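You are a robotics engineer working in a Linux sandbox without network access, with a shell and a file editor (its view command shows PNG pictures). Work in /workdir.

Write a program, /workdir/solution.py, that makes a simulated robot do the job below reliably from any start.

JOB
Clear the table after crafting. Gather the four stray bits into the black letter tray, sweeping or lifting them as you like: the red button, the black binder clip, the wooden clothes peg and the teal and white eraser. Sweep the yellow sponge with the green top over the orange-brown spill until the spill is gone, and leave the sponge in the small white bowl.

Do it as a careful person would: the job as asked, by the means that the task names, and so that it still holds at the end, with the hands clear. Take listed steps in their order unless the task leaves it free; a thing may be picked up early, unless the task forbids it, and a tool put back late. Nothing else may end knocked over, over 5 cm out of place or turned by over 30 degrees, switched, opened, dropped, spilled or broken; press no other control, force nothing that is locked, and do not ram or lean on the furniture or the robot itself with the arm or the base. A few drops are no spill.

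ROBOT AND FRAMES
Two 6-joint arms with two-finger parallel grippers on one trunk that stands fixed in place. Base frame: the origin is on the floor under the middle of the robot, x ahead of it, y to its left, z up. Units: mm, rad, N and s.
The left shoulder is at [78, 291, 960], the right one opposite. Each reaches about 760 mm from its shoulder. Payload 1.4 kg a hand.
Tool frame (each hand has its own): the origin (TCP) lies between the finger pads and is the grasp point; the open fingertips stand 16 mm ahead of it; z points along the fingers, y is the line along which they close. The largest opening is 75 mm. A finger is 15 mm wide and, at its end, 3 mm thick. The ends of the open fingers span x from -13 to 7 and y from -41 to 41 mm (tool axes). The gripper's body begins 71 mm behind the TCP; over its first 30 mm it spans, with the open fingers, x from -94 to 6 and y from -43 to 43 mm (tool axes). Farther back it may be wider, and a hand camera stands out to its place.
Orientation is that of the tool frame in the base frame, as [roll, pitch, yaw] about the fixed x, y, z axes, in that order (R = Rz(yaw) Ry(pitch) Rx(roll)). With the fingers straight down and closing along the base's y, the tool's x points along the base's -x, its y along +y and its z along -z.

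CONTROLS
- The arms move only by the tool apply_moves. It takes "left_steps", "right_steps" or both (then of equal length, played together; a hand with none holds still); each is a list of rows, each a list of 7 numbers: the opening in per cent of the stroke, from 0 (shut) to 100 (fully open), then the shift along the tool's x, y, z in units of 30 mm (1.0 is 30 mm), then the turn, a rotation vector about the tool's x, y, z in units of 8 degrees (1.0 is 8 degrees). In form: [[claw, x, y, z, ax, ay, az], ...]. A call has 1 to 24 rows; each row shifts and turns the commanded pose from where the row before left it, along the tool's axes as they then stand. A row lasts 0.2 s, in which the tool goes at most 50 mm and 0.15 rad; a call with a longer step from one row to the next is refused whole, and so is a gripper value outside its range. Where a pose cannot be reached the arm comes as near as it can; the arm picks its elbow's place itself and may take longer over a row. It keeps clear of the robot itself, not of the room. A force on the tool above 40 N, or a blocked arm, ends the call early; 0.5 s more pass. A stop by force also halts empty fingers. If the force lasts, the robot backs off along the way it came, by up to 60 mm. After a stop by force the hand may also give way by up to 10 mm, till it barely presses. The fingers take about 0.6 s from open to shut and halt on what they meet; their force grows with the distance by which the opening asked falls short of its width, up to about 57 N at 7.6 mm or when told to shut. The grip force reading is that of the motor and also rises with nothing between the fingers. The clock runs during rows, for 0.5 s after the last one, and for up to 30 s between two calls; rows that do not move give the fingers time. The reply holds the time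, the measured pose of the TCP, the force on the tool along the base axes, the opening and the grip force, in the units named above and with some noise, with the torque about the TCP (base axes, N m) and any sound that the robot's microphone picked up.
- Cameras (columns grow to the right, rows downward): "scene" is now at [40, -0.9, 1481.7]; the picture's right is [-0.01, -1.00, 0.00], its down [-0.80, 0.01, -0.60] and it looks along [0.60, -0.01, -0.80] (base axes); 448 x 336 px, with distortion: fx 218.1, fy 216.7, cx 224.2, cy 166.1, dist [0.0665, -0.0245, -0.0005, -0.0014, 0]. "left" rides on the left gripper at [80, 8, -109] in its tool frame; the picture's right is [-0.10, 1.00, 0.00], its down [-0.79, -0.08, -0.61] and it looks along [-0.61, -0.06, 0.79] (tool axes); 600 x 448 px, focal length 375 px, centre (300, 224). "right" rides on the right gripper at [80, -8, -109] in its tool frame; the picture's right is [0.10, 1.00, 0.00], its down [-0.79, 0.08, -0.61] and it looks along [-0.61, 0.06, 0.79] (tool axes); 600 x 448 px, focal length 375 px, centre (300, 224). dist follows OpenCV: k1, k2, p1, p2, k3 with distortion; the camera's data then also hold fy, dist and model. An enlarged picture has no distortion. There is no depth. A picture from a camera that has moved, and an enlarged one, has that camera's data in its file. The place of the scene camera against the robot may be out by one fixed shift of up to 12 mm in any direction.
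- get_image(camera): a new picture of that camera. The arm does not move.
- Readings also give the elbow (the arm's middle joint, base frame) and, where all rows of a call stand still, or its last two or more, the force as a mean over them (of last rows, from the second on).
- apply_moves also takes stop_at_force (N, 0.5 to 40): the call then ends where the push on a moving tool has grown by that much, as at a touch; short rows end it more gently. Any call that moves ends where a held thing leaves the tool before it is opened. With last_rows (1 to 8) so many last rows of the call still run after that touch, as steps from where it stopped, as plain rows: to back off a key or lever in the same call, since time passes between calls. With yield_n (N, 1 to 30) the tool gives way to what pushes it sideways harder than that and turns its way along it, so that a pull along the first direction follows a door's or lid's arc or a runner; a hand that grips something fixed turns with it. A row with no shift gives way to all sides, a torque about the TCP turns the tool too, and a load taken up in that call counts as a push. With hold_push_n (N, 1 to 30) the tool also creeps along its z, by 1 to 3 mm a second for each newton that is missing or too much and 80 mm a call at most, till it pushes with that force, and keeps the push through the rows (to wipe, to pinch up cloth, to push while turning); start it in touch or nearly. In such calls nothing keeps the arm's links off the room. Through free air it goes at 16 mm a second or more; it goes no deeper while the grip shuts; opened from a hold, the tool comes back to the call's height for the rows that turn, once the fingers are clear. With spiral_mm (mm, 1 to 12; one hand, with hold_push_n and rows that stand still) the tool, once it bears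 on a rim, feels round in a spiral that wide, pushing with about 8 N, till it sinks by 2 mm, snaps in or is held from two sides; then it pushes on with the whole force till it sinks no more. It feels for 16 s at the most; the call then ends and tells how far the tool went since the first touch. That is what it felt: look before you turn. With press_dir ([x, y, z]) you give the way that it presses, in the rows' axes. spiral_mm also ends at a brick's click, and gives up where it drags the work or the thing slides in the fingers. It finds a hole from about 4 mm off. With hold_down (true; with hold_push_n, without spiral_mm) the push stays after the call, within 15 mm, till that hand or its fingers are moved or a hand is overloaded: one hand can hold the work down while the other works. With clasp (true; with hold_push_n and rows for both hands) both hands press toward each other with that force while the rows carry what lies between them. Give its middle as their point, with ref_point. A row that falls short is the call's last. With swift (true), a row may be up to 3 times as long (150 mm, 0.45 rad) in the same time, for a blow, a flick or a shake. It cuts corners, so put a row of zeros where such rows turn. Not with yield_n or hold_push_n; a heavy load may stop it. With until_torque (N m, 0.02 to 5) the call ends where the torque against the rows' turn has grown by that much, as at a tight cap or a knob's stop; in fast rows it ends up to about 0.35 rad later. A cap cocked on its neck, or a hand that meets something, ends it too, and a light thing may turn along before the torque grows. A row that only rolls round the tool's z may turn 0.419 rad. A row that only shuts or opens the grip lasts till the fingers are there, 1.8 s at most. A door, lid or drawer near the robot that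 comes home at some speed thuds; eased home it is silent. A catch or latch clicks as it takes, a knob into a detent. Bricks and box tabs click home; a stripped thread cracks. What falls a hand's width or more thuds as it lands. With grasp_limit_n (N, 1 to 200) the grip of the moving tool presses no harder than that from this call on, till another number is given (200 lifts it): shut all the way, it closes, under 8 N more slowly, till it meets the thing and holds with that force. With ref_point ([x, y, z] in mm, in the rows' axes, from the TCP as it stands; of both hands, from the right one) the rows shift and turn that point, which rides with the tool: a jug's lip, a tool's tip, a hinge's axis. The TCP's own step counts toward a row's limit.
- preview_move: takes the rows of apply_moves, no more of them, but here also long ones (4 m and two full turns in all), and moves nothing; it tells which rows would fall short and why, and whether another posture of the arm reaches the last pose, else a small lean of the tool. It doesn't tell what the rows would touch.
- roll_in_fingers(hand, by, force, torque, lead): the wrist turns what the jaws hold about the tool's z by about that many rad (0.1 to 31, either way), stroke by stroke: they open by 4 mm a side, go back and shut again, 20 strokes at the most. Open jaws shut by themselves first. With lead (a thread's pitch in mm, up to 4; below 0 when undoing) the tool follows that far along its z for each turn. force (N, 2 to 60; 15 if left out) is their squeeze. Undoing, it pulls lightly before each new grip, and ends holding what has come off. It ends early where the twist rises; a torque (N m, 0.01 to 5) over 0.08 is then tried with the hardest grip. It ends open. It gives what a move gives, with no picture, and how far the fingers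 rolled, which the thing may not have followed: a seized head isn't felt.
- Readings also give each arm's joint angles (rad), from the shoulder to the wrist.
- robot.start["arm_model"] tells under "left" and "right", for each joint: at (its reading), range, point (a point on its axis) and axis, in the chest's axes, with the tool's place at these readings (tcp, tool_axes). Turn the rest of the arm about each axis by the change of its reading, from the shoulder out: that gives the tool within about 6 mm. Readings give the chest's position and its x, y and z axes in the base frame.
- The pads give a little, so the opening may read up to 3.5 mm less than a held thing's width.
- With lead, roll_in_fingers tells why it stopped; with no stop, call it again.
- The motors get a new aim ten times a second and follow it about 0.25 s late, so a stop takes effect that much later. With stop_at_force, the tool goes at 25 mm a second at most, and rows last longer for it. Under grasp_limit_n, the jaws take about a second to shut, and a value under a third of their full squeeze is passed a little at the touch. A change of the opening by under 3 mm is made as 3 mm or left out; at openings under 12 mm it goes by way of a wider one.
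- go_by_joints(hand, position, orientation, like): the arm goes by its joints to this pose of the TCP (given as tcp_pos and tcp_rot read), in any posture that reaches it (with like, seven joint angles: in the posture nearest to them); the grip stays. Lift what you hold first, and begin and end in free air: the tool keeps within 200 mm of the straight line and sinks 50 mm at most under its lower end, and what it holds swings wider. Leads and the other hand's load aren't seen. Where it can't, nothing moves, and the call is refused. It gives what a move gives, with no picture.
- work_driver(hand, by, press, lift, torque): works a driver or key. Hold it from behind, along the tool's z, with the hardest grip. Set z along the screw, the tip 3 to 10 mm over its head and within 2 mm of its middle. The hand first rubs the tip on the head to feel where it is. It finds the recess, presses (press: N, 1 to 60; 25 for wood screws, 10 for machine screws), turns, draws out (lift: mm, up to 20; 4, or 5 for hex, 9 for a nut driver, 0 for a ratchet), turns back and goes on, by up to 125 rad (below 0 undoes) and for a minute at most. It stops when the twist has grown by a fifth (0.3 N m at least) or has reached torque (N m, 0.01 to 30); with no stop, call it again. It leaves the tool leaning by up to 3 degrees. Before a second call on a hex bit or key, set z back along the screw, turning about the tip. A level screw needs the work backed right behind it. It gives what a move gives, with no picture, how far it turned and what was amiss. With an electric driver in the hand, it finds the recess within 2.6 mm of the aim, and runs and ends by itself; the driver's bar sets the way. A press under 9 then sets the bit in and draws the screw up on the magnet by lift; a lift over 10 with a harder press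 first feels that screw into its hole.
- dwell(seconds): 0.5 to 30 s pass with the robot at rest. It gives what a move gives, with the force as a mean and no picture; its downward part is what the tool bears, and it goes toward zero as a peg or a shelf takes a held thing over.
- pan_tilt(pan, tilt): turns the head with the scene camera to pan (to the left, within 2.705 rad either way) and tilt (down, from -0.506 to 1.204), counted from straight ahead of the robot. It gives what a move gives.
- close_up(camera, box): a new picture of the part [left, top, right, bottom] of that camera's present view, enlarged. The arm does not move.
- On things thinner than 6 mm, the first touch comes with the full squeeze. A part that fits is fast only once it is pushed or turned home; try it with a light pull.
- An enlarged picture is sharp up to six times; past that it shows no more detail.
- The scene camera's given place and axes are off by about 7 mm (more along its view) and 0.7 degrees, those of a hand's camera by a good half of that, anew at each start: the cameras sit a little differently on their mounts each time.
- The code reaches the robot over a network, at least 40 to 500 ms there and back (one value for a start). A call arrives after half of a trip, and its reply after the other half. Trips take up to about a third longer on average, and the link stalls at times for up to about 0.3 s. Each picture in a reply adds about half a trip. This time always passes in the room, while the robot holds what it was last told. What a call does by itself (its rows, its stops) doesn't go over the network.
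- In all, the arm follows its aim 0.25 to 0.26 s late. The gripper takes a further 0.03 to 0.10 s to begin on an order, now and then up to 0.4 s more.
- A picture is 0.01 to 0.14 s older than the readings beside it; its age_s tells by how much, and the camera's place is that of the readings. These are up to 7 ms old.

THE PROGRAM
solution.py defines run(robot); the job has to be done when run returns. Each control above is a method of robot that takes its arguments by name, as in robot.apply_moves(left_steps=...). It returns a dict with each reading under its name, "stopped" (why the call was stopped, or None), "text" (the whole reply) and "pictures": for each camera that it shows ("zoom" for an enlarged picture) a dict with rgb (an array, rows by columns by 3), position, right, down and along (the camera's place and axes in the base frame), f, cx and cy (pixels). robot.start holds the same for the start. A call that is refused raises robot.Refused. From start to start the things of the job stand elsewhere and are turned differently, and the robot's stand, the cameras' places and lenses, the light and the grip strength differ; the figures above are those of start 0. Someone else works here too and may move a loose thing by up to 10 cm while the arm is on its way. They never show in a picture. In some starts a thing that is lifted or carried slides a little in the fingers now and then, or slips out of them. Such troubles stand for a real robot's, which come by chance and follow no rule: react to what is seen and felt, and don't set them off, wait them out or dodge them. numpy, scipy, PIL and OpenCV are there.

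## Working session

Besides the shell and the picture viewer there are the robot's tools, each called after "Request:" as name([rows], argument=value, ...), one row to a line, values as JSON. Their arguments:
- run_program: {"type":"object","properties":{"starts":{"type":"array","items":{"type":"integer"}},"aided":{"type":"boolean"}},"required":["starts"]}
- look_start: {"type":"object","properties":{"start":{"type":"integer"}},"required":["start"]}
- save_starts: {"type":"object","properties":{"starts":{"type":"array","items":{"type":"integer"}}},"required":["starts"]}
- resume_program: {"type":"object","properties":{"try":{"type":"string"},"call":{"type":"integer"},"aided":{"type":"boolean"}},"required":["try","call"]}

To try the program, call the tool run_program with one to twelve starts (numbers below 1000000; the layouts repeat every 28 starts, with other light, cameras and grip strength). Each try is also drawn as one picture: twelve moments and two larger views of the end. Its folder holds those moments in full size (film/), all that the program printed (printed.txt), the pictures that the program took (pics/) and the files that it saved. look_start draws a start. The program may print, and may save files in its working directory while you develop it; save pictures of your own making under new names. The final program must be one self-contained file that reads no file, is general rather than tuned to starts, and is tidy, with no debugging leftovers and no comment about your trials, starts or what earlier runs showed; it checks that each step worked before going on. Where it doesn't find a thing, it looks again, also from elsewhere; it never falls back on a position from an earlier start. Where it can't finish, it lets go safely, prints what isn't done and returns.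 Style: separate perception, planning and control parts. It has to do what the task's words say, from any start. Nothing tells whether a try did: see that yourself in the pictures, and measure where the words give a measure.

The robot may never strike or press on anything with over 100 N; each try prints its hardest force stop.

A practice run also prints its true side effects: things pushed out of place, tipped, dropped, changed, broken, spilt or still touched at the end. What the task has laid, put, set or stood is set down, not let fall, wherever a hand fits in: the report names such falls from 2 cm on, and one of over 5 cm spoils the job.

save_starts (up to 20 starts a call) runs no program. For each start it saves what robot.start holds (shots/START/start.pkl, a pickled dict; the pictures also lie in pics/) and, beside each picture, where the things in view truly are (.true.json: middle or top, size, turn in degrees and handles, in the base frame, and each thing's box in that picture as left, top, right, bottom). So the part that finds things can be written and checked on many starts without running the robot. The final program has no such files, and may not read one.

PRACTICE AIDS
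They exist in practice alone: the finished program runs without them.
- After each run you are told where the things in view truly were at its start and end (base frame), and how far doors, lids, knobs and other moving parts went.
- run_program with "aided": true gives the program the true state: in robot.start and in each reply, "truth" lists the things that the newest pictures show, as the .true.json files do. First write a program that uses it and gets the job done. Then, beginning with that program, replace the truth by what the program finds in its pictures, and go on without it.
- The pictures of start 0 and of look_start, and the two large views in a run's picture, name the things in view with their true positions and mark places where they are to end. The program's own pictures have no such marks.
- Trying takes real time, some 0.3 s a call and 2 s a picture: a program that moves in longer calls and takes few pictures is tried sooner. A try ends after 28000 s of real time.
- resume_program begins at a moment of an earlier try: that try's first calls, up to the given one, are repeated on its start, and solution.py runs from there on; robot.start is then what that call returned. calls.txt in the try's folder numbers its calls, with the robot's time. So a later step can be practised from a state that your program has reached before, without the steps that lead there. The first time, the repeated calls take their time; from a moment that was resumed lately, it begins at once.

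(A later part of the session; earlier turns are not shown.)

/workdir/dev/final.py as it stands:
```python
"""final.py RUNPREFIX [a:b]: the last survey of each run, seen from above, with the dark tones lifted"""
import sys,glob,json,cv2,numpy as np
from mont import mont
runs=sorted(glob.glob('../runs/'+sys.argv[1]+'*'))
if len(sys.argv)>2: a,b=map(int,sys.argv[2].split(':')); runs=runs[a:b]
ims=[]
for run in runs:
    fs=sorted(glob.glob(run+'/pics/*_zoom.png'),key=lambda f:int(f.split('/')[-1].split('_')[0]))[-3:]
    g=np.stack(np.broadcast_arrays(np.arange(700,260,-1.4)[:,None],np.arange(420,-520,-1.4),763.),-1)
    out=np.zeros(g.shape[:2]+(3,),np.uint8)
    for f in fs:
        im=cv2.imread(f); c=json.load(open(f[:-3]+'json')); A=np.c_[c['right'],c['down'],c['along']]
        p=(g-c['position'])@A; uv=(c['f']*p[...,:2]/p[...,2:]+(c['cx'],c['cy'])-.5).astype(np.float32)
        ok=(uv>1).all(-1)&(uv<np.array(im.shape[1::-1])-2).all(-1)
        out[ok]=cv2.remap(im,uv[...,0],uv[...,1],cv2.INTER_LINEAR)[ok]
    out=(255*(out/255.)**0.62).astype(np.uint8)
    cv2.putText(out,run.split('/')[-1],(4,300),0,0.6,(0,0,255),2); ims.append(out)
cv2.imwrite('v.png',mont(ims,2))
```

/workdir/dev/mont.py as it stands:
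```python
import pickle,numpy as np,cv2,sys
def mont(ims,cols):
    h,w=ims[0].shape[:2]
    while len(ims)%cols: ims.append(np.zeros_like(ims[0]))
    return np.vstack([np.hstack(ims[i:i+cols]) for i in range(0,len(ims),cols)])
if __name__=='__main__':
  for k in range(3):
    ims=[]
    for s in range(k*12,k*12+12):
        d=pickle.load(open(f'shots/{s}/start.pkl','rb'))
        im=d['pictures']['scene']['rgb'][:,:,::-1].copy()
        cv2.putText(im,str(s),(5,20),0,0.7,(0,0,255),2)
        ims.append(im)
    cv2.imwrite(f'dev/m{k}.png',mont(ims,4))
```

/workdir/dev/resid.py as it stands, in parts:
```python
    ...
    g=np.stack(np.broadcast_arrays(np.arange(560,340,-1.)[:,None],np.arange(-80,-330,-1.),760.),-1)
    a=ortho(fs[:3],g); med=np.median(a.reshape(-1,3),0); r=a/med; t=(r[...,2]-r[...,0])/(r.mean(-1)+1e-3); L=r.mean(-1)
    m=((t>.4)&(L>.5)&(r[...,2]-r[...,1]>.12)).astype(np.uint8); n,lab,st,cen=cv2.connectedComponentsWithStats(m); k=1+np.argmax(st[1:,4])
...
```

Request:
run_program(starts=[1000,1001,1002,1003,1004,1005,1006,1007,1008,1009,1010,1011])

```text
start 1000: the program ran to its end; ended at 612 s after 317 calls; force stops 0; side effects: none; picture: runs/051_start1000/film.png
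truly, at the start (base frame, mm): button middle [443.0, 306.0, 762.0], turned 60.0 degrees; letter tray middle [490.0, 0.0, 792.0], turned -90.0 degrees; binder clip middle [548.0, 267.0, 772.0], turned 86.0 degrees; clothes peg middle [489.0, 284.0, 765.0], turned 75.0 degrees; eraser middle [454.0, 149.0, 766.0], turned -24.0 degrees; sponge middle [425.0, -417.0, 776.0]; small bowl middle [561.0, -375.0, 783.0], turned 169.0 degrees; clothes peg jaw middle [482.0, 290.0, 765.0], turned to -0.0 degrees (shut 0.0, open 22.0); binder clip jaw middle [538.0, 274.0, 772.0], turned to -0.0 degrees (shut 0.0, open 40.0)
truly, at the end (base frame, mm): button middle [489.0, 12.0, 766.0], turned 152.0 degrees; letter tray middle [489.0, 1.0, 792.0], turned -90.0 degrees; binder clip middle [408.0, 22.0, 776.0], turned 160.0 degrees; clothes peg middle [444.0, -37.0, 769.0], turned -119.0 degrees; eraser middle [558.0, -26.0, 770.0], turned 12.0 degrees; sponge middle [568.0, -378.0, 809.0]; small bowl middle [561.0, -375.0, 783.0], turned 169.0 degrees
truly, parts that move: clothes peg jaw turns from 0 (shut) to 22 (open) degrees: -0 at the start, -0 to -0 on the way, -0 at the end; binder clip jaw turns from 0 (shut) to 40 (open) degrees: -0 at the start, -0 to 8.5 on the way, -0 at the end; glue gun switch slides from 0 (shut) to 8 (open) mm: 0 at the start, 0 to 0 on the way, 0 at the end; loaded glue stick slides from 0 (shut) to 50 (open) mm: 0 at the start, 0 to 0 on the way, 0 at the end; glue gun trigger slides from 0 (shut) to 12 (open) mm: -0 at the start, -0 to -0 on the way, -0 at the end

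start 1001: the program ran to its end; ended at 554 s after 329 calls; force stops 0; side effects: none; picture: runs/051_start1001/film.png
truly, at the start (base frame, mm): button middle [446.0, 195.0, 762.0], turned 56.0 degrees; letter tray middle [478.0, -46.0, 792.0], turned 85.0 degrees; binder clip middle [398.0, 261.0, 772.0], turned -89.0 degrees; clothes peg middle [401.0, 157.0, 765.0], turned 5.0 degrees; eraser middle [325.0, 198.0, 766.0], turned -159.0 degrees; sponge middle [392.0, -431.0, 776.0]; small bowl middle [529.0, -347.0, 783.0], turned 14.0 degrees; binder clip jaw middle [409.0, 255.0, 772.0], turned to -0.0 degrees (shut 0.0, open 40.0); clothes peg jaw middle [405.0, 165.0, 765.0], turned to -0.0 degrees (shut 0.0, open 22.0)
truly, at the end (base frame, mm): button middle [457.0, 14.0, 766.0], turned -79.0 degrees; letter tray middle [478.0, -46.0, 792.0], turned 85.0 degrees; binder clip middle [421.0, -83.0, 776.0], turned -121.0 degrees; clothes peg middle [413.0, -28.0, 769.0], turned 2.0 degrees; eraser middle [495.0, -10.0, 770.0], turned 35.0 degrees; sponge middle [533.0, -339.0, 809.0]; small bowl middle [529.0, -347.0, 783.0], turned 14.0 degrees
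truly, parts that move: binder clip jaw turns from 0 (shut) to 40 (open) degrees: -0 at the start, -0 to 11.8 on the way, -0 at the end; clothes peg jaw turns from 0 (shut) to 22 (open) degrees: -0 at the start, -0 to -0 on the way, -0 at the end; glue gun switch slides from 0 (shut) to 8 (open) mm: 0 at the start, 0 to 0 on the way, 0 at the end; glue gun trigger slides from 0 (shut) to 12 (open) mm: -0 at the start, -0 to -0 on the way, -0 at the end; loaded glue stick slides from 0 (shut) to 50 (open) mm: 0 at the start, 0 to 0 on the way, 0 at the end

start 1002: the program ran to its end; ended at 604 s after 308 calls; force stops 0; side effects: none; picture: runs/051_start1002/film.png
truly, at the start (base frame, mm): button middle [514.0, 224.0, 762.0], turned -15.0 degrees; letter tray middle [490.0, 30.0, 792.0], turned -86.0 degrees; binder clip middle [477.0, 293.0, 772.0], turned -156.0 degrees; clothes peg middle [596.0, 197.0, 765.0], turned 174.0 degrees; eraser middle [385.0, 413.0, 766.0], turned 159.0 degrees; sponge middle [414.0, -432.0, 776.0]; small bowl middle [574.0, -226.0, 783.0], turned -101.0 degrees; binder clip jaw middle [475.0, 281.0, 772.0], turned to -0.0 degrees (shut 0.0, open 40.0)
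truly, at the end (base frame, mm): button middle [454.0, 89.0, 766.0], turned -134.0 degrees; letter tray middle [490.0, 30.0, 792.0], turned -86.0 degrees; clothes peg middle [518.0, 37.0, 769.0], turned 173.0 degrees; eraser middle [408.0, 88.0, 770.0], turned 83.0 degrees; sponge middle [578.0, -219.0, 809.0]; small bowl middle [574.0, -226.0, 783.0], turned -101.0 degrees
truly, parts that move: binder clip jaw turns from 0 (shut) to 40 (open) degrees: -0 at the start, -0 to 10 on the way, -0 at the end; clothes peg jaw turns from 0 (shut) to 22 (open) degrees: -0 at the start, -0 to -0 on the way, -0 at the end; glue gun switch slides from 0 (shut) to 8 (open) mm: 0 at the start, 0 to 0 on the way, 0 at the end; glue gun trigger slides from 0 (shut) to 12 (open) mm: -0 at the start, -0 to -0 on the way, -0 at the end; loaded glue stick slides from 0 (shut) to 50 (open) mm: 0 at the start, 0 to 0 on the way, 0 at the end

start 1003: the program ran to its end; ended at 528 s after 308 calls; force stops 0; side effects: none; picture: runs/051_start1003/film.png
truly, at the start (base frame, mm): button middle [505.0, 273.0, 762.0], turned -130.0 degrees; letter tray middle [502.0, 61.0, 792.0], turned 80.0 degrees; clothes peg middle [418.0, 268.0, 765.0], turned -109.0 degrees; eraser middle [352.0, 284.0, 766.0], turned -92.0 degrees; sponge middle [381.0, -270.0, 776.0]; small bowl middle [506.0, -393.0, 783.0], turned 169.0 degrees; clothes peg jaw middle [424.0, 261.0, 765.0], turned to -0.0 degrees (shut 0.0, open 22.0); binder clip jaw middle [545.0, 250.0, 772.0], turned to -0.0 degrees (shut 0.0, open 40.0)
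truly, at the end (base frame, mm): letter tray middle [502.0, 61.0, 792.0], turned 80.0 degrees; clothes peg middle [421.0, 37.0, 769.0], turned -138.0 degrees; eraser middle [418.0, 120.0, 770.0], turned 163.0 degrees; sponge middle [515.0, -393.0, 809.0]; small bowl middle [506.0, -393.0, 783.0], turned 169.0 degrees
truly, parts that move: clothes peg jaw turns from 0 (shut) to 22 (open) degrees: -0 at the start, -0 to -0 on the way, -0 at the end; binder clip jaw turns from 0 (shut) to 40 (open) degrees: -0 at the start, -0 to 13.1 on the way, -0 at the end; glue gun switch slides from 0 (shut) to 8 (open) mm: 0 at the start, 0 to 0 on the way, 0 at the end; loaded glue stick slides from 0 (shut) to 50 (open) mm: 0 at the start, 0 to 0 on the way, 0 at the end; glue gun trigger slides from 0 (shut) to 12 (open) mm: -0 at the start, -0 to -0 on the way, -0 at the end

start 1004: the program ran to its end; ended at 642 s after 328 calls; force stops 0; side effects: none; picture: runs/051_start1004/film.png
truly, at the start (base frame, mm): button middle [511.0, 199.0, 762.0], turned 118.0 degrees; letter tray middle [490.0, -50.0, 792.0], turned -90.0 degrees; binder clip middle [488.0, 164.0, 772.0], turned 131.0 degrees; clothes peg middle [553.0, 98.0, 765.0], turned 154.0 degrees; eraser middle [399.0, 144.0, 766.0], turned -136.0 degrees; sponge middle [396.0, -512.0, 776.0]; small bowl middle [573.0, -285.0, 783.0], turned 89.0 degrees; binder clip jaw middle [476.0, 162.0, 772.0], turned to -0.0 degrees (shut 0.0, open 40.0); clothes peg jaw middle [545.0, 92.0, 765.0], turned to -0.0 degrees (shut 0.0, open 22.0)
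truly, at the end (base frame, mm): button middle [446.0, 10.0, 766.0], turned -23.0 degrees; letter tray middle [491.0, -48.0, 792.0], turned -90.0 degrees; binder clip middle [505.0, 7.0, 778.0], turned -112.0 degrees; clothes peg middle [533.0, -92.0, 769.0], turned 147.0 degrees; eraser middle [420.0, -45.0, 770.0], turned -152.0 degrees; sponge middle [582.0, -281.0, 809.0]; small bowl middle [573.0, -285.0, 783.0], turned 89.0 degrees
truly, parts that move: binder clip jaw turns from 0 (shut) to 40 (open) degrees: -0 at the start, -0 to 6.9 on the way, -0 at the end; clothes peg jaw turns from 0 (shut) to 22 (open) degrees: -0 at the start, -0 to -0 on the way, -0 at the end; glue gun switch slides from 0 (shut) to 8 (open) mm: 0 at the start, 0 to 0 on the way, 0 at the end; glue gun trigger slides from 0 (shut) to 12 (open) mm: -0 at the start, -0 to -0 on the way, -0 at the end; loaded glue stick slides from 0 (shut) to 50 (open) mm: 0 at the start, 0 to 0 on the way, 0 at the end
Setback: it has slipped from the fingers.

start 1005: the program ran to its end; ended at 588 s after 343 calls; force stops 0; side effects: none; picture: runs/051_start1005/film.png
truly, at the start (base frame, mm): button middle [390.0, 193.0, 762.0], turned 138.0 degrees; letter tray middle [495.0, 10.0, 792.0], turned 77.0 degrees; binder clip middle [437.0, 252.0, 772.0], turned -38.0 degrees; clothes peg middle [570.0, 302.0, 765.0], turned 8.0 degrees; eraser middle [370.0, 292.0, 766.0], turned -92.0 degrees; sponge middle [423.0, -356.0, 776.0]; small bowl middle [591.0, -398.0, 783.0], turned 91.0 degrees; binder clip jaw middle [448.0, 257.0, 772.0], turned to -0.0 degrees (shut 0.0, open 40.0); clothes peg jaw middle [573.0, 311.0, 765.0], turned to -0.0 degrees (shut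 0.0, open 22.0)
truly, at the end (base frame, mm): letter tray middle [521.0, -6.0, 792.0], turned 84.0 degrees; eraser middle [463.0, -58.0, 770.0], turned -87.0 degrees; sponge middle [601.0, -395.0, 809.0]; small bowl middle [591.0, -398.0, 783.0], turned 91.0 degrees
truly, parts that move: binder clip jaw turns from 0 (shut) to 40 (open) degrees: -0 at the start, -0 to 9.8 on the way, -0 at the end; clothes peg jaw turns from 0 (shut) to 22 (open) degrees: -0 at the start, -0 to -0 on the way, -0 at the end; glue gun switch slides from 0 (shut) to 8 (open) mm: 0 at the start, 0 to 0 on the way, 0 at the end; loaded glue stick slides from 0 (shut) to 50 (open) mm: 0 at the start, 0 to 0 on the way, 0 at the end; glue gun trigger slides from 0 (shut) to 12 (open) mm: -0 at the start, -0 to -0 on the way, -0 at the end

start 1006: the program ran to its end; ended at 692 s after 344 calls; force stops 0; side effects: none; picture: runs/051_start1006/film.png
truly, at the start (base frame, mm): button middle [446.0, 181.0, 762.0], turned 163.0 degrees; letter tray middle [440.0, -50.0, 792.0], turned -90.0 degrees; binder clip middle [432.0, 86.0, 772.0], turned 176.0 degrees; clothes peg middle [501.0, 292.0, 765.0], turned -36.0 degrees; eraser middle [309.0, 291.0, 766.0], turned 97.0 degrees; sponge middle [326.0, -458.0, 776.0]; small bowl middle [518.0, -472.0, 783.0], turned -117.0 degrees; binder clip jaw middle [425.0, 76.0, 772.0], turned to -0.0 degrees (shut 0.0, open 40.0); clothes peg jaw middle [509.0, 297.0, 765.0], turned to -0.0 degrees (shut 0.0, open 22.0)
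truly, at the end (base frame, mm): button middle [430.0, -49.0, 766.0], turned -81.0 degrees; letter tray middle [437.0, -75.0, 792.0], turned -92.0 degrees; binder clip middle [440.0, -141.0, 765.0], turned -160.0 degrees; clothes peg middle [390.0, -115.0, 769.0], turned 66.0 degrees; eraser middle [375.0, -26.0, 770.0], turned 108.0 degrees; sponge middle [518.0, -480.0, 809.0]; small bowl middle [518.0, -472.0, 783.0], turned -117.0 degrees
truly, parts that move: binder clip jaw turns from 0 (shut) to 40 (open) degrees: -0 at the start, -0 to 13.7 on the way, -0 at the end; clothes peg jaw turns from 0 (shut) to 22 (open) degrees: -0 at the start, -0 to -0 on the way, -0 at the end; glue gun switch slides from 0 (shut) to 8 (open) mm: 0 at the start, 0 to 0 on the way, 0 at the end; loaded glue stick slides from 0 (shut) to 50 (open) mm: 0 at the start, 0 to 0 on the way, 0 at the end; glue gun trigger slides from 0 (shut) to 12 (open) mm: -0 at the start, -0 to -0 on the way, -0 at the end

start 1007: the program ran to its end; ended at 567 s after 346 calls; force stops 0; side effects: none; picture: runs/051_start1007/film.png
truly, at the start (base frame, mm): button middle [543.0, 139.0, 762.0], turned -136.0 degrees; letter tray middle [501.0, -34.0, 792.0], turned -86.0 degrees; binder clip middle [480.0, 233.0, 772.0], turned 175.0 degrees; clothes peg middle [554.0, 196.0, 765.0], turned -154.0 degrees; eraser middle [394.0, 187.0, 766.0], turned 85.0 degrees; sponge middle [569.0, -313.0, 776.0]; small bowl middle [532.0, -503.0, 783.0], turned 82.0 degrees; binder clip jaw middle [473.0, 223.0, 772.0], turned to -0.0 degrees (shut 0.0, open 40.0)
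truly, at the end (base frame, mm): button middle [500.0, -55.0, 766.0], turned -151.0 degrees; letter tray middle [500.0, -34.0, 792.0], turned -86.0 degrees; clothes peg middle [492.0, 7.0, 769.0], turned -169.0 degrees; eraser middle [417.0, 18.0, 770.0], turned 87.0 degrees; sponge middle [540.0, -500.0, 809.0]; small bowl middle [532.0, -503.0, 783.0], turned 82.0 degrees
truly, parts that move: binder clip jaw turns from 0 (shut) to 40 (open) degrees: -0 at the start, -0 to 8.8 on the way, -0 at the end; clothes peg jaw turns from 0 (shut) to 22 (open) degrees: -0 at the start, -0 to -0 on the way, -0 at the end; glue gun switch slides from 0 (shut) to 8 (open) mm: 0 at the start, 0 to 0 on the way, 0 at the end; loaded glue stick slides from 0 (shut) to 50 (open) mm: 0 at the start, 0 to 0 on the way, 0 at the end; glue gun trigger slides from 0 (shut) to 12 (open) mm: -0 at the start, -0 to -0 on the way, -0 at the end
Setback: it has slipped from the fingers.

start 1008: the program ran to its end; ended at 534 s after 316 calls; force stops 0; side effects: none; picture: runs/051_start1008/film.png
truly, at the start (base frame, mm): button middle [384.0, 273.0, 762.0], turned -130.0 degrees; letter tray middle [490.0, 0.0, 792.0], turned -90.0 degrees; binder clip middle [481.0, 316.0, 772.0], turned -79.0 degrees; clothes peg middle [576.0, 182.0, 765.0], turned 148.0 degrees; eraser middle [448.0, 246.0, 766.0], turned 110.0 degrees; sponge middle [433.0, -357.0, 776.0]; small bowl middle [569.0, -405.0, 783.0], turned 102.0 degrees; binder clip jaw middle [493.0, 312.0, 772.0], turned to -0.0 degrees (shut 0.0, open 40.0); clothes peg jaw middle [568.0, 177.0, 765.0], turned to -0.0 degrees (shut 0.0, open 22.0)
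truly, at the end (base frame, mm): button middle [482.0, 45.0, 766.0], turned 1.0 degrees; letter tray middle [490.0, 0.0, 792.0], turned -90.0 degrees; binder clip middle [451.0, -39.0, 776.0], turned -96.0 degrees; clothes peg middle [506.0, 3.0, 769.0], turned 162.0 degrees; eraser middle [420.0, 44.0, 770.0], turned -55.0 degrees; sponge middle [575.0, -410.0, 809.0]; small bowl middle [569.0, -405.0, 783.0], turned 102.0 degrees
truly, parts that move: binder clip jaw turns from 0 (shut) to 40 (open) degrees: -0 at the start, -0 to 14.4 on the way, -0 at the end; clothes peg jaw turns from 0 (shut) to 22 (open) degrees: -0 at the start, -0 to -0 on the way, -0 at the end; glue gun switch slides from 0 (shut) to 8 (open) mm: 0 at the start, 0 to 0 on the way, 0 at the end; loaded glue stick slides from 0 (shut) to 50 (open) mm: 0 at the start, 0 to 0 on the way, 0 at the end; glue gun trigger slides from 0 (shut) to 12 (open) mm: -0 at the start, -0 to -0 on the way, -0 at the end

start 1009: the program ran to its end; ended at 538 s after 322 calls; force stops 0; side effects: none; picture: runs/051_start1009/film.png
truly, at the start (base frame, mm): button middle [503.0, 125.0, 762.0], turned 96.0 degrees; letter tray middle [477.0, -76.0, 792.0], turned -90.0 degrees; binder clip middle [455.0, 271.0, 772.0], turned 126.0 degrees; clothes peg middle [536.0, 102.0, 765.0], turned 3.0 degrees; eraser middle [375.0, 239.0, 766.0], turned 131.0 degrees; sponge middle [393.0, -370.0, 776.0]; small bowl middle [537.0, -395.0, 783.0], turned 80.0 degrees; binder clip jaw middle [443.0, 269.0, 772.0], turned to -0.0 degrees (shut 0.0, open 40.0)
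truly, at the end (base frame, mm): button middle [392.0, -20.0, 766.0], turned -38.0 degrees; letter tray middle [476.0, -76.0, 792.0], turned -90.0 degrees; clothes peg middle [421.0, -87.0, 769.0], turned -13.0 degrees; eraser middle [499.0, -13.0, 770.0], turned 83.0 degrees; sponge middle [543.0, -400.0, 809.0]; small bowl middle [537.0, -395.0, 783.0], turned 80.0 degrees
truly, parts that move: binder clip jaw turns from 0 (shut) to 40 (open) degrees: -0 at the start, -0 to 13.7 on the way, -0 at the end; clothes peg jaw turns from 0 (shut) to 22 (open) degrees: -0 at the start, -0 to -0 on the way, -0 at the end; glue gun switch slides from 0 (shut) to 8 (open) mm: 0 at the start, 0 to 0 on the way, 0 at the end; loaded glue stick slides from 0 (shut) to 50 (open) mm: 0 at the start, 0 to 0 on the way, 0 at the end; glue gun trigger slides from 0 (shut) to 12 (open) mm: -0 at the start, -0 to -0 on the way, -0 at the end

start 1010: the program ran to its end; ended at 565 s after 346 calls; force stops 0; side effects: none; picture: runs/051_start1010/film.png
truly, at the start (base frame, mm): button middle [446.0, 178.0, 762.0], turned -61.0 degrees; letter tray middle [491.0, 25.0, 792.0], turned 95.0 degrees; binder clip middle [475.0, 221.0, 772.0], turned 15.0 degrees; clothes peg middle [543.0, 272.0, 765.0], turned 108.0 degrees; eraser middle [397.0, 385.0, 766.0], turned -10.0 degrees; sponge middle [417.0, -404.0, 776.0]; small bowl middle [565.0, -339.0, 783.0], turned 63.0 degrees; binder clip jaw middle [478.0, 233.0, 772.0], turned to -0.0 degrees (shut 0.0, open 40.0); clothes peg jaw middle [534.0, 274.0, 765.0], turned to -0.0 degrees (shut 0.0, open 22.0)
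truly, at the end (base frame, mm): letter tray middle [490.0, 25.0, 792.0], turned 95.0 degrees; binder clip middle [400.0, 15.0, 778.0], turned 177.0 degrees; clothes peg middle [530.0, -22.0, 769.0], turned 79.0 degrees; eraser middle [462.0, 60.0, 770.0], turned -54.0 degrees; sponge middle [570.0, -334.0, 809.0]; small bowl middle [565.0, -339.0, 783.0], turned 63.0 degrees
truly, parts that move: binder clip jaw turns from 0 (shut) to 40 (open) degrees: -0 at the start, -0 to 16.9 on the way, -0 at the end; clothes peg jaw turns from 0 (shut) to 22 (open) degrees: -0 at the start, -0 to -0 on the way, -0 at the end; glue gun switch slides from 0 (shut) to 8 (open) mm: 0 at the start, 0 to 0 on the way, 0 at the end; loaded glue stick slides from 0 (shut) to 50 (open) mm: 0 at the start, 0 to 0 on the way, 0 at the end; glue gun trigger slides from 0 (shut) to 12 (open) mm: -0 at the start, -0 to -0 on the way, -0 at the end
Setback: it has slipped from the fingers.
Setback: there is no way to take the peg.

start 1011: the program ran to its end; ended at 595 s after 325 calls; force stops 0; side effects: none; picture: runs/051_start1011/film.png
truly, at the start (base frame, mm): button middle [488.0, 140.0, 762.0], turned 65.0 degrees; letter tray middle [490.0, 0.0, 792.0], turned -90.0 degrees; binder clip middle [356.0, 204.0, 772.0], turned -46.0 degrees; clothes peg middle [583.0, 138.0, 765.0], turned -160.0 degrees; eraser middle [447.0, 297.0, 766.0], turned 166.0 degrees; sponge middle [454.0, -443.0, 776.0]; small bowl middle [574.0, -391.0, 783.0], turned -165.0 degrees; binder clip jaw middle [368.0, 207.0, 772.0], turned to -0.0 degrees (shut 0.0, open 40.0)
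truly, at the end (base frame, mm): letter tray middle [491.0, -11.0, 792.0], turned -90.0 degrees; clothes peg middle [551.0, -18.0, 769.0], turned 177.0 degrees; eraser middle [425.0, -52.0, 770.0], turned -119.0 degrees; sponge middle [578.0, -397.0, 809.0]; small bowl middle [574.0, -391.0, 783.0], turned -165.0 degrees
truly, parts that move: binder clip jaw turns from 0 (shut) to 40 (open) degrees: -0 at the start, -0 to 12.9 on the way, -0 at the end; clothes peg jaw turns from 0 (shut) to 22 (open) degrees: -0 at the start, -0 to -0 on the way, -0 at the end; glue gun switch slides from 0 (shut) to 8 (open) mm: 0 at the start, 0 to 0 on the way, 0 at the end; loaded glue stick slides from 0 (shut) to 50 (open) mm: 0 at the start, 0 to 0 on the way, 0 at the end; glue gun trigger slides from 0 (shut) to 12 (open) mm: -0 at the start, -0 to -0 on the way, -0 at the end
```

```bash
cd /workdir/dev; python3 final.py 051 0:6; cp v.png v1.png; python3 final.py 051 6:12; cp v.png v2.png; python3 resid.py 051
```

```text
051_start1000 area 3370 tint0 0.69 left mean 0.0002 max 0.015
051_start1001 area 3196 tint0 0.58 left mean -0.0003 max 0.015
051_start1002 area 3042 tint0 0.59 left mean 0.0000 max 0.008
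051_start1003 area 3457 tint0 0.70 left mean -0.0007 max 0.008
051_start1004 area 2968 tint0 0.59 left mean 0.0002 max 0.021
051_start1005 area 3291 tint0 0.70 left mean 0.0003 max 0.015Traceback (most recent call last):
  File "/workdir/dev/resid.py", line 18, in <module>
    m=((t>.4)&(L>.5)&(r[...,2]-r[...,1]>.12)).astype(np.uint8); n,lab,st,cen=cv2.connectedComponentsWithStats(m); k=1+np.argmax(st[1:,4])
                                                                                                                      ~~~~~~~~~^^^^^^^^^^
    return _wrapfunc(a, 'argmax', axis=axis, out=out, **kwds)
    return bound(*args, **kwds)
ValueError: attempt to get argmax of an empty sequence
```

View /workdir/dev/v1.png

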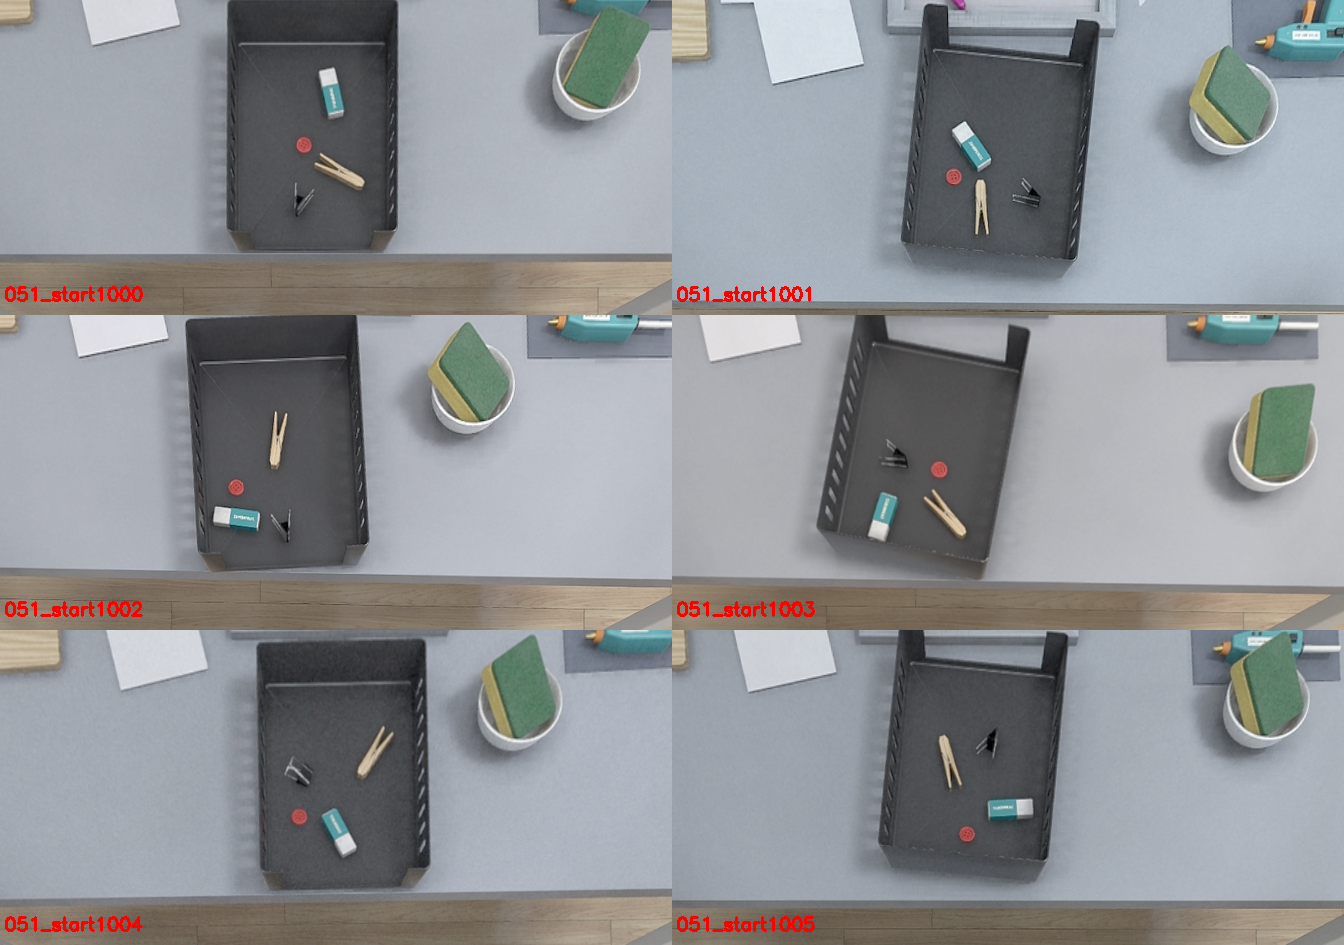

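View /workdir/dev/v2.png

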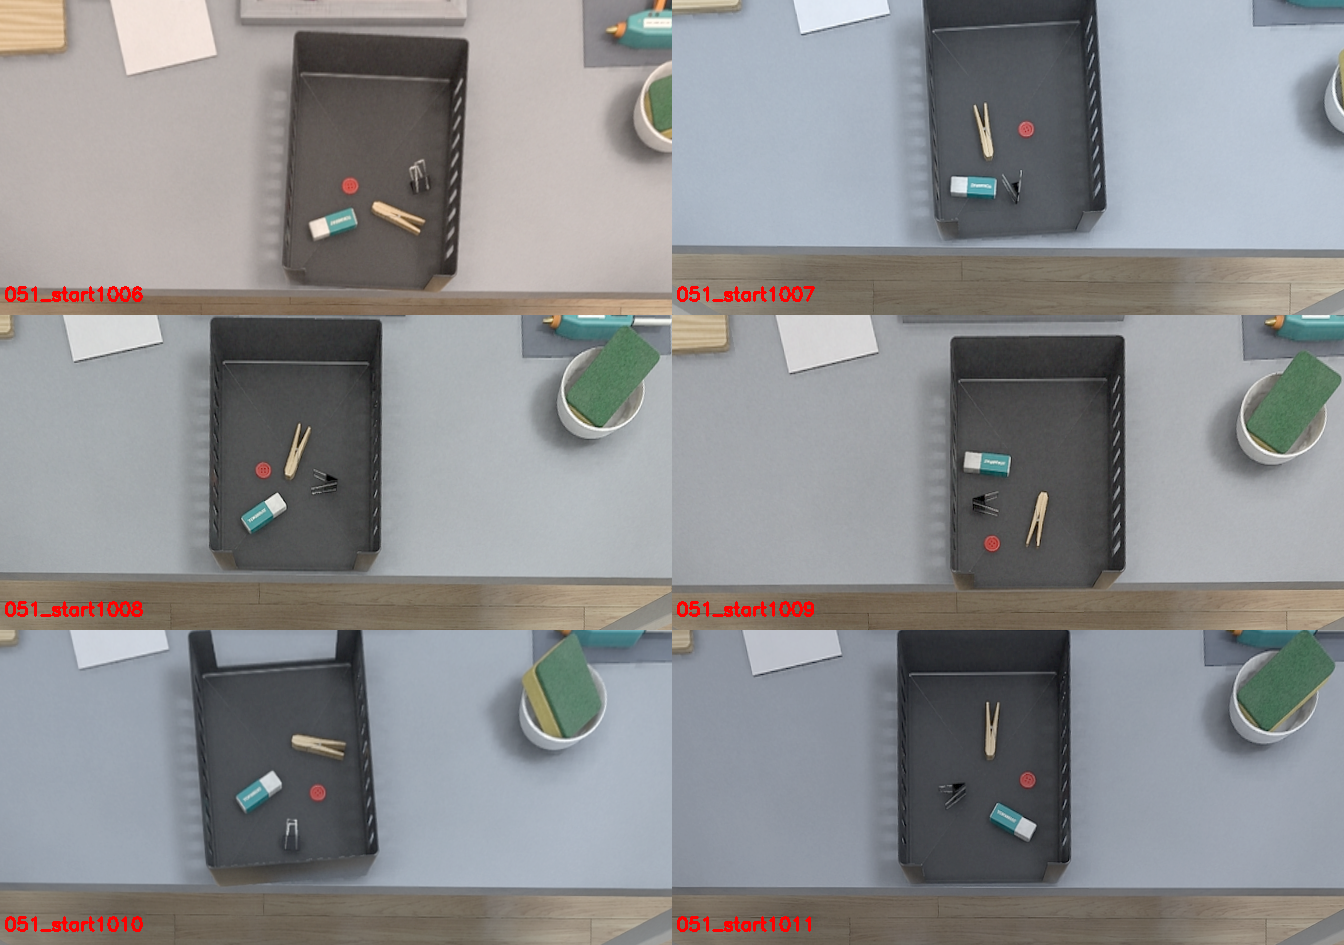

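View /workdir/dev/v.png

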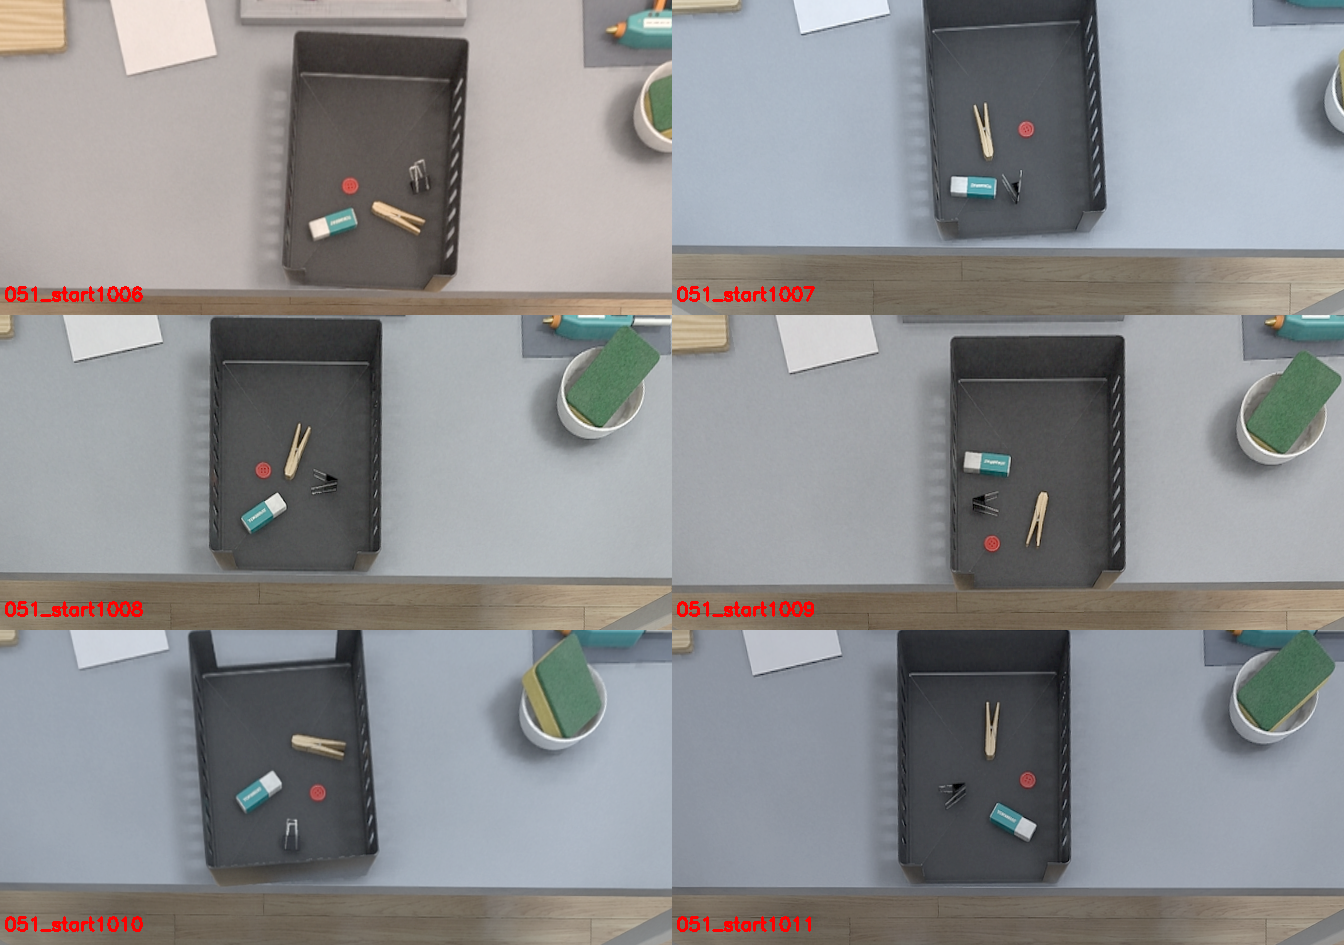

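```bash
cd /workdir/dev; sed -i 's/m=((t>.4)&(L>.5)&(r\[...,2\]-r\[...,1\]>.12))/m=((t>.33)\&(L>.45)\&(r[...,2]-r[...,1]>.08))/; s/a=ortho(fs\[:3\],g); med=np.median(a.reshape(-1,3),0)/a=ortho(fs[:3],g); px=a.reshape(-1,3); med=np.median(px[px.mean(1)>np.percentile(px.mean(1),60)],0)/' resid.py; python3 resid.py 051
```

```text
051_start1000 area 3370 tint0 0.69 left mean 0.0002 max 0.015
051_start1001 area 3196 tint0 0.58 left mean -0.0003 max 0.015
051_start1002 area 3042 tint0 0.59 left mean 0.0000 max 0.008
051_start1003 area 3457 tint0 0.70 left mean -0.0007 max 0.008
051_start1004 area 2968 tint0 0.59 left mean 0.0002 max 0.021
051_start1005 area 3291 tint0 0.70 left mean 0.0003 max 0.015
051_start1006 area 3506 tint0 0.69 left mean -0.0012 max 0.016
051_start1007 area 3434 tint0 0.68 left mean -0.0003 max 0.011
051_start1008 area 3368 tint0 0.70 left mean 0.0003 max 0.015
051_start1009 area 3203 tint0 0.60 left mean 0.0007 max 0.021
051_start1010 area 3130 tint0 0.60 left mean -0.0016 max 0.009
051_start1011 area 3440 tint0 0.71 left mean 0.0006 max 0.011
```

View /workdir/dev/v.png

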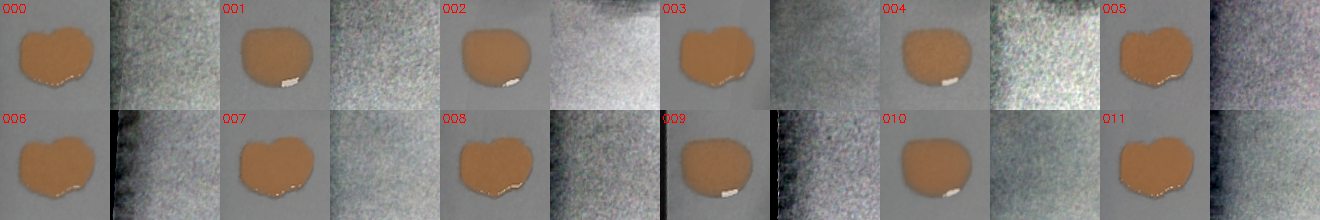

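Request:
run_program(starts=[1012,1013,1014,1015,1016,1017,1018,1019])

```text
start 1012: the program ran to its end; ended at 686 s after 338 calls; force stops 0; side effects: none; picture: runs/052_start1012/film.png
truly, at the start (base frame, mm): button middle [498.0, 246.0, 762.0], turned 41.0 degrees; letter tray middle [520.0, 30.0, 792.0], turned -92.0 degrees; clothes peg middle [646.0, 210.0, 765.0], turned -32.0 degrees; eraser middle [547.0, 307.0, 766.0], turned -97.0 degrees; sponge middle [440.0, -371.0, 776.0]; small bowl middle [597.0, -365.0, 783.0], turned -173.0 degrees
truly, at the end (base frame, mm): button middle [544.0, 66.0, 766.0], turned 32.0 degrees; letter tray middle [519.0, 29.0, 792.0], turned -92.0 degrees; clothes peg middle [586.0, -1.0, 769.0], turned -33.0 degrees; eraser middle [431.0, 50.0, 770.0], turned -8.0 degrees; sponge middle [603.0, -371.0, 809.0]; small bowl middle [597.0, -365.0, 783.0], turned -173.0 degrees
truly, parts that move: clothes peg jaw turns from 0 (shut) to 22 (open) degrees: -0 at the start, -0 to -0 on the way, -0 at the end; binder clip jaw turns from 0 (shut) to 40 (open) degrees: -0 at the start, -0 to 9.4 on the way, -0 at the end; glue gun switch slides from 0 (shut) to 8 (open) mm: 0 at the start, 0 to 0 on the way, 0 at the end; loaded glue stick slides from 0 (shut) to 50 (open) mm: 0 at the start, 0 to 0 on the way, 0 at the end; glue gun trigger slides from 0 (shut) to 12 (open) mm: -0 at the start, -0 to -0 on the way, -0 at the end

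start 1013: the program ran to its end; ended at 497 s after 309 calls; force stops 0; side effects: none; picture: runs/052_start1013/film.png
truly, at the start (base frame, mm): button middle [424.0, 151.0, 762.0], turned -175.0 degrees; letter tray middle [518.0, -18.0, 792.0], turned -76.0 degrees; clothes peg middle [463.0, 202.0, 765.0], turned 159.0 degrees; eraser middle [483.0, 332.0, 766.0], turned -7.0 degrees; sponge middle [401.0, -465.0, 776.0]; small bowl middle [584.0, -386.0, 783.0], turned -172.0 degrees; clothes peg jaw middle [455.0, 196.0, 765.0], turned to -0.0 degrees (shut 0.0, open 22.0)
truly, at the end (base frame, mm): button middle [435.0, 20.0, 766.0], turned 50.0 degrees; letter tray middle [518.0, -19.0, 792.0], turned -76.0 degrees; clothes peg middle [449.0, -36.0, 769.0], turned 161.0 degrees; eraser middle [494.0, 33.0, 770.0], turned -52.0 degrees; sponge middle [591.0, -391.0, 809.0]; small bowl middle [584.0, -386.0, 783.0], turned -172.0 degrees
truly, parts that move: clothes peg jaw turns from 0 (shut) to 22 (open) degrees: -0 at the start, -0 to -0 on the way, -0 at the end; binder clip jaw turns from 0 (shut) to 40 (open) degrees: -0 at the start, -0 to 9.7 on the way, -0 at the end; glue gun switch slides from 0 (shut) to 8 (open) mm: 0 at the start, 0 to 0 on the way, 0 at the end; loaded glue stick slides from 0 (shut) to 50 (open) mm: 0 at the start, 0 to 0 on the way, 0 at the end; glue gun trigger slides from 0 (shut) to 12 (open) mm: -0 at the start, -0 to -0 on the way, -0 at the end

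start 1014: the program ran to its end; ended at 536 s after 311 calls; force stops 0; side effects: none; picture: runs/052_start1014/film.png
truly, at the start (base frame, mm): button middle [376.0, 139.0, 762.0], turned 127.0 degrees; letter tray middle [501.0, -12.0, 792.0], turned -85.0 degrees; binder clip middle [386.0, 289.0, 772.0], turned 95.0 degrees; clothes peg middle [581.0, 146.0, 765.0], turned 163.0 degrees; eraser middle [471.0, 275.0, 766.0], turned 164.0 degrees; sponge middle [415.0, -376.0, 776.0]; small bowl middle [567.0, -432.0, 783.0], turned -46.0 degrees; binder clip jaw middle [375.0, 294.0, 772.0], turned to -0.0 degrees (shut 0.0, open 40.0); clothes peg jaw middle [574.0, 139.0, 765.0], turned to -0.0 degrees (shut 0.0, open 22.0)
truly, at the end (base frame, mm): letter tray middle [502.0, -13.0, 792.0], turned -85.0 degrees; eraser middle [411.0, -1.0, 770.0], turned -167.0 degrees; sponge middle [576.0, -433.0, 809.0]; small bowl middle [567.0, -432.0, 783.0], turned -46.0 degrees
truly, parts that move: binder clip jaw turns from 0 (shut) to 40 (open) degrees: -0 at the start, -0 to 11.8 on the way, -0 at the end; clothes peg jaw turns from 0 (shut) to 22 (open) degrees: -0 at the start, -0 to -0 on the way, -0 at the end; glue gun switch slides from 0 (shut) to 8 (open) mm: 0 at the start, 0 to 0 on the way, 0 at the end; loaded glue stick slides from 0 (shut) to 50 (open) mm: 0 at the start, 0 to 0 on the way, 0 at the end; glue gun trigger slides from 0 (shut) to 12 (open) mm: -0 at the start, -0 to -0 on the way, -0 at the end

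start 1015: the program ran to its end; ended at 577 s after 316 calls; force stops 0; side effects: none; picture: runs/052_start1015/film.png
truly, at the start (base frame, mm): button middle [451.0, 211.0, 762.0], turned 39.0 degrees; letter tray middle [520.0, 71.0, 792.0], turned 89.0 degrees; binder clip middle [570.0, 256.0, 772.0], turned 10.0 degrees; clothes peg middle [513.0, 353.0, 765.0], turned -106.0 degrees; eraser middle [433.0, 257.0, 766.0], turned 131.0 degrees; sponge middle [451.0, -369.0, 776.0]; small bowl middle [608.0, -346.0, 783.0], turned 151.0 degrees; binder clip jaw middle [574.0, 267.0, 772.0], turned to -0.0 degrees (shut 0.0, open 40.0); clothes peg jaw middle [520.0, 346.0, 765.0], turned to -0.0 degrees (shut 0.0, open 22.0)
truly, at the end (base frame, mm): button middle [432.0, 45.0, 766.0], turned -6.0 degrees; letter tray middle [520.0, 71.0, 792.0], turned 89.0 degrees; clothes peg middle [444.0, 117.0, 769.0], turned -47.0 degrees; eraser middle [530.0, 116.0, 770.0], turned -169.0 degrees; sponge middle [615.0, -349.0, 809.0]; small bowl middle [608.0, -346.0, 783.0], turned 151.0 degrees
truly, parts that move: binder clip jaw turns from 0 (shut) to 40 (open) degrees: -0 at the start, -0 to 11.6 on the way, -0 at the end; clothes peg jaw turns from 0 (shut) to 22 (open) degrees: -0 at the start, -0 to -0 on the way, -0 at the end; glue gun switch slides from 0 (shut) to 8 (open) mm: 0 at the start, 0 to 0 on the way, 0 at the end; loaded glue stick slides from 0 (shut) to 50 (open) mm: 0 at the start, 0 to 0 on the way, 0 at the end; glue gun trigger slides from 0 (shut) to 12 (open) mm: -0 at the start, -0 to -0 on the way, -0 at the end

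start 1016: the program ran to its end; ended at 615 s after 295 calls; force stops 0; side effects: none; picture: runs/052_start1016/film.png
truly, at the start (base frame, mm): button middle [440.0, 264.0, 762.0], turned -119.0 degrees; letter tray middle [440.0, 0.0, 792.0], turned -90.0 degrees; binder clip middle [305.0, 222.0, 772.0], turned -45.0 degrees; clothes peg middle [470.0, 207.0, 765.0], turned 2.0 degrees; eraser middle [396.0, 339.0, 766.0], turned 21.0 degrees; sponge middle [398.0, -421.0, 776.0]; small bowl middle [537.0, -287.0, 783.0], turned 85.0 degrees; binder clip jaw middle [317.0, 225.0, 772.0], turned to -0.0 degrees (shut 0.0, open 40.0); clothes peg jaw middle [474.0, 215.0, 765.0], turned to -0.0 degrees (shut 0.0, open 22.0)
truly, at the end (base frame, mm): letter tray middle [440.0, 0.0, 792.0], turned -90.0 degrees; clothes peg middle [375.0, -53.0, 769.0], turned 46.0 degrees; eraser middle [346.0, 36.0, 770.0], turned -24.0 degrees; sponge middle [544.0, -283.0, 809.0]; small bowl middle [537.0, -287.0, 783.0], turned 85.0 degrees
truly, parts that move: binder clip jaw turns from 0 (shut) to 40 (open) degrees: -0 at the start, -0 to 10 on the way, -0 at the end; clothes peg jaw turns from 0 (shut) to 22 (open) degrees: -0 at the start, -0 to -0 on the way, -0 at the end; glue gun switch slides from 0 (shut) to 8 (open) mm: 0 at the start, 0 to 0 on the way, 0 at the end; glue gun trigger slides from 0 (shut) to 12 (open) mm: -0 at the start, -0 to -0 on the way, -0 at the end; loaded glue stick slides from 0 (shut) to 50 (open) mm: 0 at the start, 0 to 0 on the way, 0 at the end
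Setback: it has slipped from the fingers.

start 1017: the program ran to its end; ended at 528 s after 319 calls; force stops 0; side effects: none; picture: runs/052_start1017/film.png
truly, at the start (base frame, mm): button middle [390.0, 301.0, 762.0], turned -4.0 degrees; letter tray middle [503.0, 60.0, 792.0], turned 96.0 degrees; binder clip middle [372.0, 236.0, 772.0], turned 12.0 degrees; clothes peg middle [525.0, 248.0, 765.0], turned -140.0 degrees; eraser middle [479.0, 339.0, 766.0], turned -144.0 degrees; sponge middle [419.0, -393.0, 776.0]; small bowl middle [574.0, -304.0, 783.0], turned 67.0 degrees; binder clip jaw middle [376.0, 248.0, 772.0], turned to -0.0 degrees (shut 0.0, open 40.0)
truly, at the end (base frame, mm): letter tray middle [503.0, 60.0, 792.0], turned 96.0 degrees; clothes peg middle [422.0, 62.0, 769.0], turned -141.0 degrees; eraser middle [421.0, 116.0, 770.0], turned 120.0 degrees; sponge middle [583.0, -304.0, 809.0]; small bowl middle [574.0, -304.0, 783.0], turned 67.0 degrees
truly, parts that move: binder clip jaw turns from 0 (shut) to 40 (open) degrees: -0 at the start, -0 to 11 on the way, -0 at the end; clothes peg jaw turns from 0 (shut) to 22 (open) degrees: -0 at the start, -0 to -0 on the way, -0 at the end; glue gun switch slides from 0 (shut) to 8 (open) mm: 0 at the start, 0 to 0 on the way, 0 at the end; loaded glue stick slides from 0 (shut) to 50 (open) mm: 0 at the start, 0 to 0 on the way, 0 at the end; glue gun trigger slides from 0 (shut) to 12 (open) mm: -0 at the start, -0 to -0 on the way, -0 at the end

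start 1018: the program ran to its end; ended at 592 s after 308 calls; force stops 0; side effects: none; picture: runs/052_start1018/film.png
truly, at the start (base frame, mm): button middle [450.0, 135.0, 762.0], turned 179.0 degrees; letter tray middle [490.0, 0.0, 792.0], turned -90.0 degrees; binder clip middle [445.0, 227.0, 772.0], turned 150.0 degrees; clothes peg middle [509.0, 193.0, 765.0], turned 141.0 degrees; eraser middle [461.0, 320.0, 766.0], turned 56.0 degrees; sponge middle [545.0, -261.0, 776.0]; small bowl middle [561.0, -405.0, 783.0], turned -126.0 degrees; binder clip jaw middle [434.0, 221.0, 772.0], turned to -0.0 degrees (shut 0.0, open 40.0); clothes peg jaw middle [500.0, 190.0, 765.0], turned to -0.0 degrees (shut 0.0, open 22.0)
truly, at the end (base frame, mm): letter tray middle [490.0, -1.0, 792.0], turned -90.0 degrees; eraser middle [392.0, -64.0, 770.0], turned 71.0 degrees; sponge middle [565.0, -412.0, 809.0]; small bowl middle [561.0, -405.0, 783.0], turned -126.0 degrees
truly, parts that move: binder clip jaw turns from 0 (shut) to 40 (open) degrees: -0 at the start, -0 to 11.4 on the way, -0 at the end; clothes peg jaw turns from 0 (shut) to 22 (open) degrees: -0 at the start, -0 to -0 on the way, -0 at the end; glue gun switch slides from 0 (shut) to 8 (open) mm: 0 at the start, 0 to 0 on the way, 0 at the end; loaded glue stick slides from 0 (shut) to 50 (open) mm: 0 at the start, 0 to 0 on the way, 0 at the end; glue gun trigger slides from 0 (shut) to 12 (open) mm: -0 at the start, -0 to -0 on the way, -0 at the end

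start 1019: the program ran to its end; ended at 598 s after 328 calls; force stops 0; side effects: none; picture: runs/052_start1019/film.png
truly, at the start (base frame, mm): button middle [360.0, 247.0, 762.0], turned -158.0 degrees; letter tray middle [452.0, -17.0, 792.0], turned 92.0 degrees; binder clip middle [475.0, 235.0, 772.0], turned 163.0 degrees; clothes peg middle [549.0, 179.0, 765.0], turned -122.0 degrees; eraser middle [385.0, 187.0, 766.0], turned 60.0 degrees; sponge middle [400.0, -421.0, 776.0]; small bowl middle [543.0, -440.0, 783.0], turned 96.0 degrees; binder clip jaw middle [467.0, 227.0, 772.0], turned to -0.0 degrees (shut 0.0, open 40.0); clothes peg jaw middle [554.0, 171.0, 765.0], turned to -0.0 degrees (shut 0.0, open 22.0)
truly, at the end (base frame, mm): letter tray middle [451.0, -17.0, 792.0], turned 92.0 degrees; clothes peg middle [438.0, -61.0, 769.0], turned -121.0 degrees; eraser middle [357.0, -81.0, 770.0], turned 60.0 degrees; sponge middle [550.0, -446.0, 809.0]; small bowl middle [543.0, -440.0, 783.0], turned 97.0 degrees
truly, parts that move: binder clip jaw turns from 0 (shut) to 40 (open) degrees: -0 at the start, -0 to 8.8 on the way, -0 at the end; clothes peg jaw turns from 0 (shut) to 22 (open) degrees: -0 at the start, -0 to -0 on the way, -0 at the end; glue gun switch slides from 0 (shut) to 8 (open) mm: 0 at the start, 0 to 0 on the way, 0 at the end; loaded glue stick slides from 0 (shut) to 50 (open) mm: 0 at the start, 0 to 0 on the way, 0 at the end; glue gun trigger slides from 0 (shut) to 12 (open) mm: -0 at the start, -0 to -0 on the way, -0 at the end
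```

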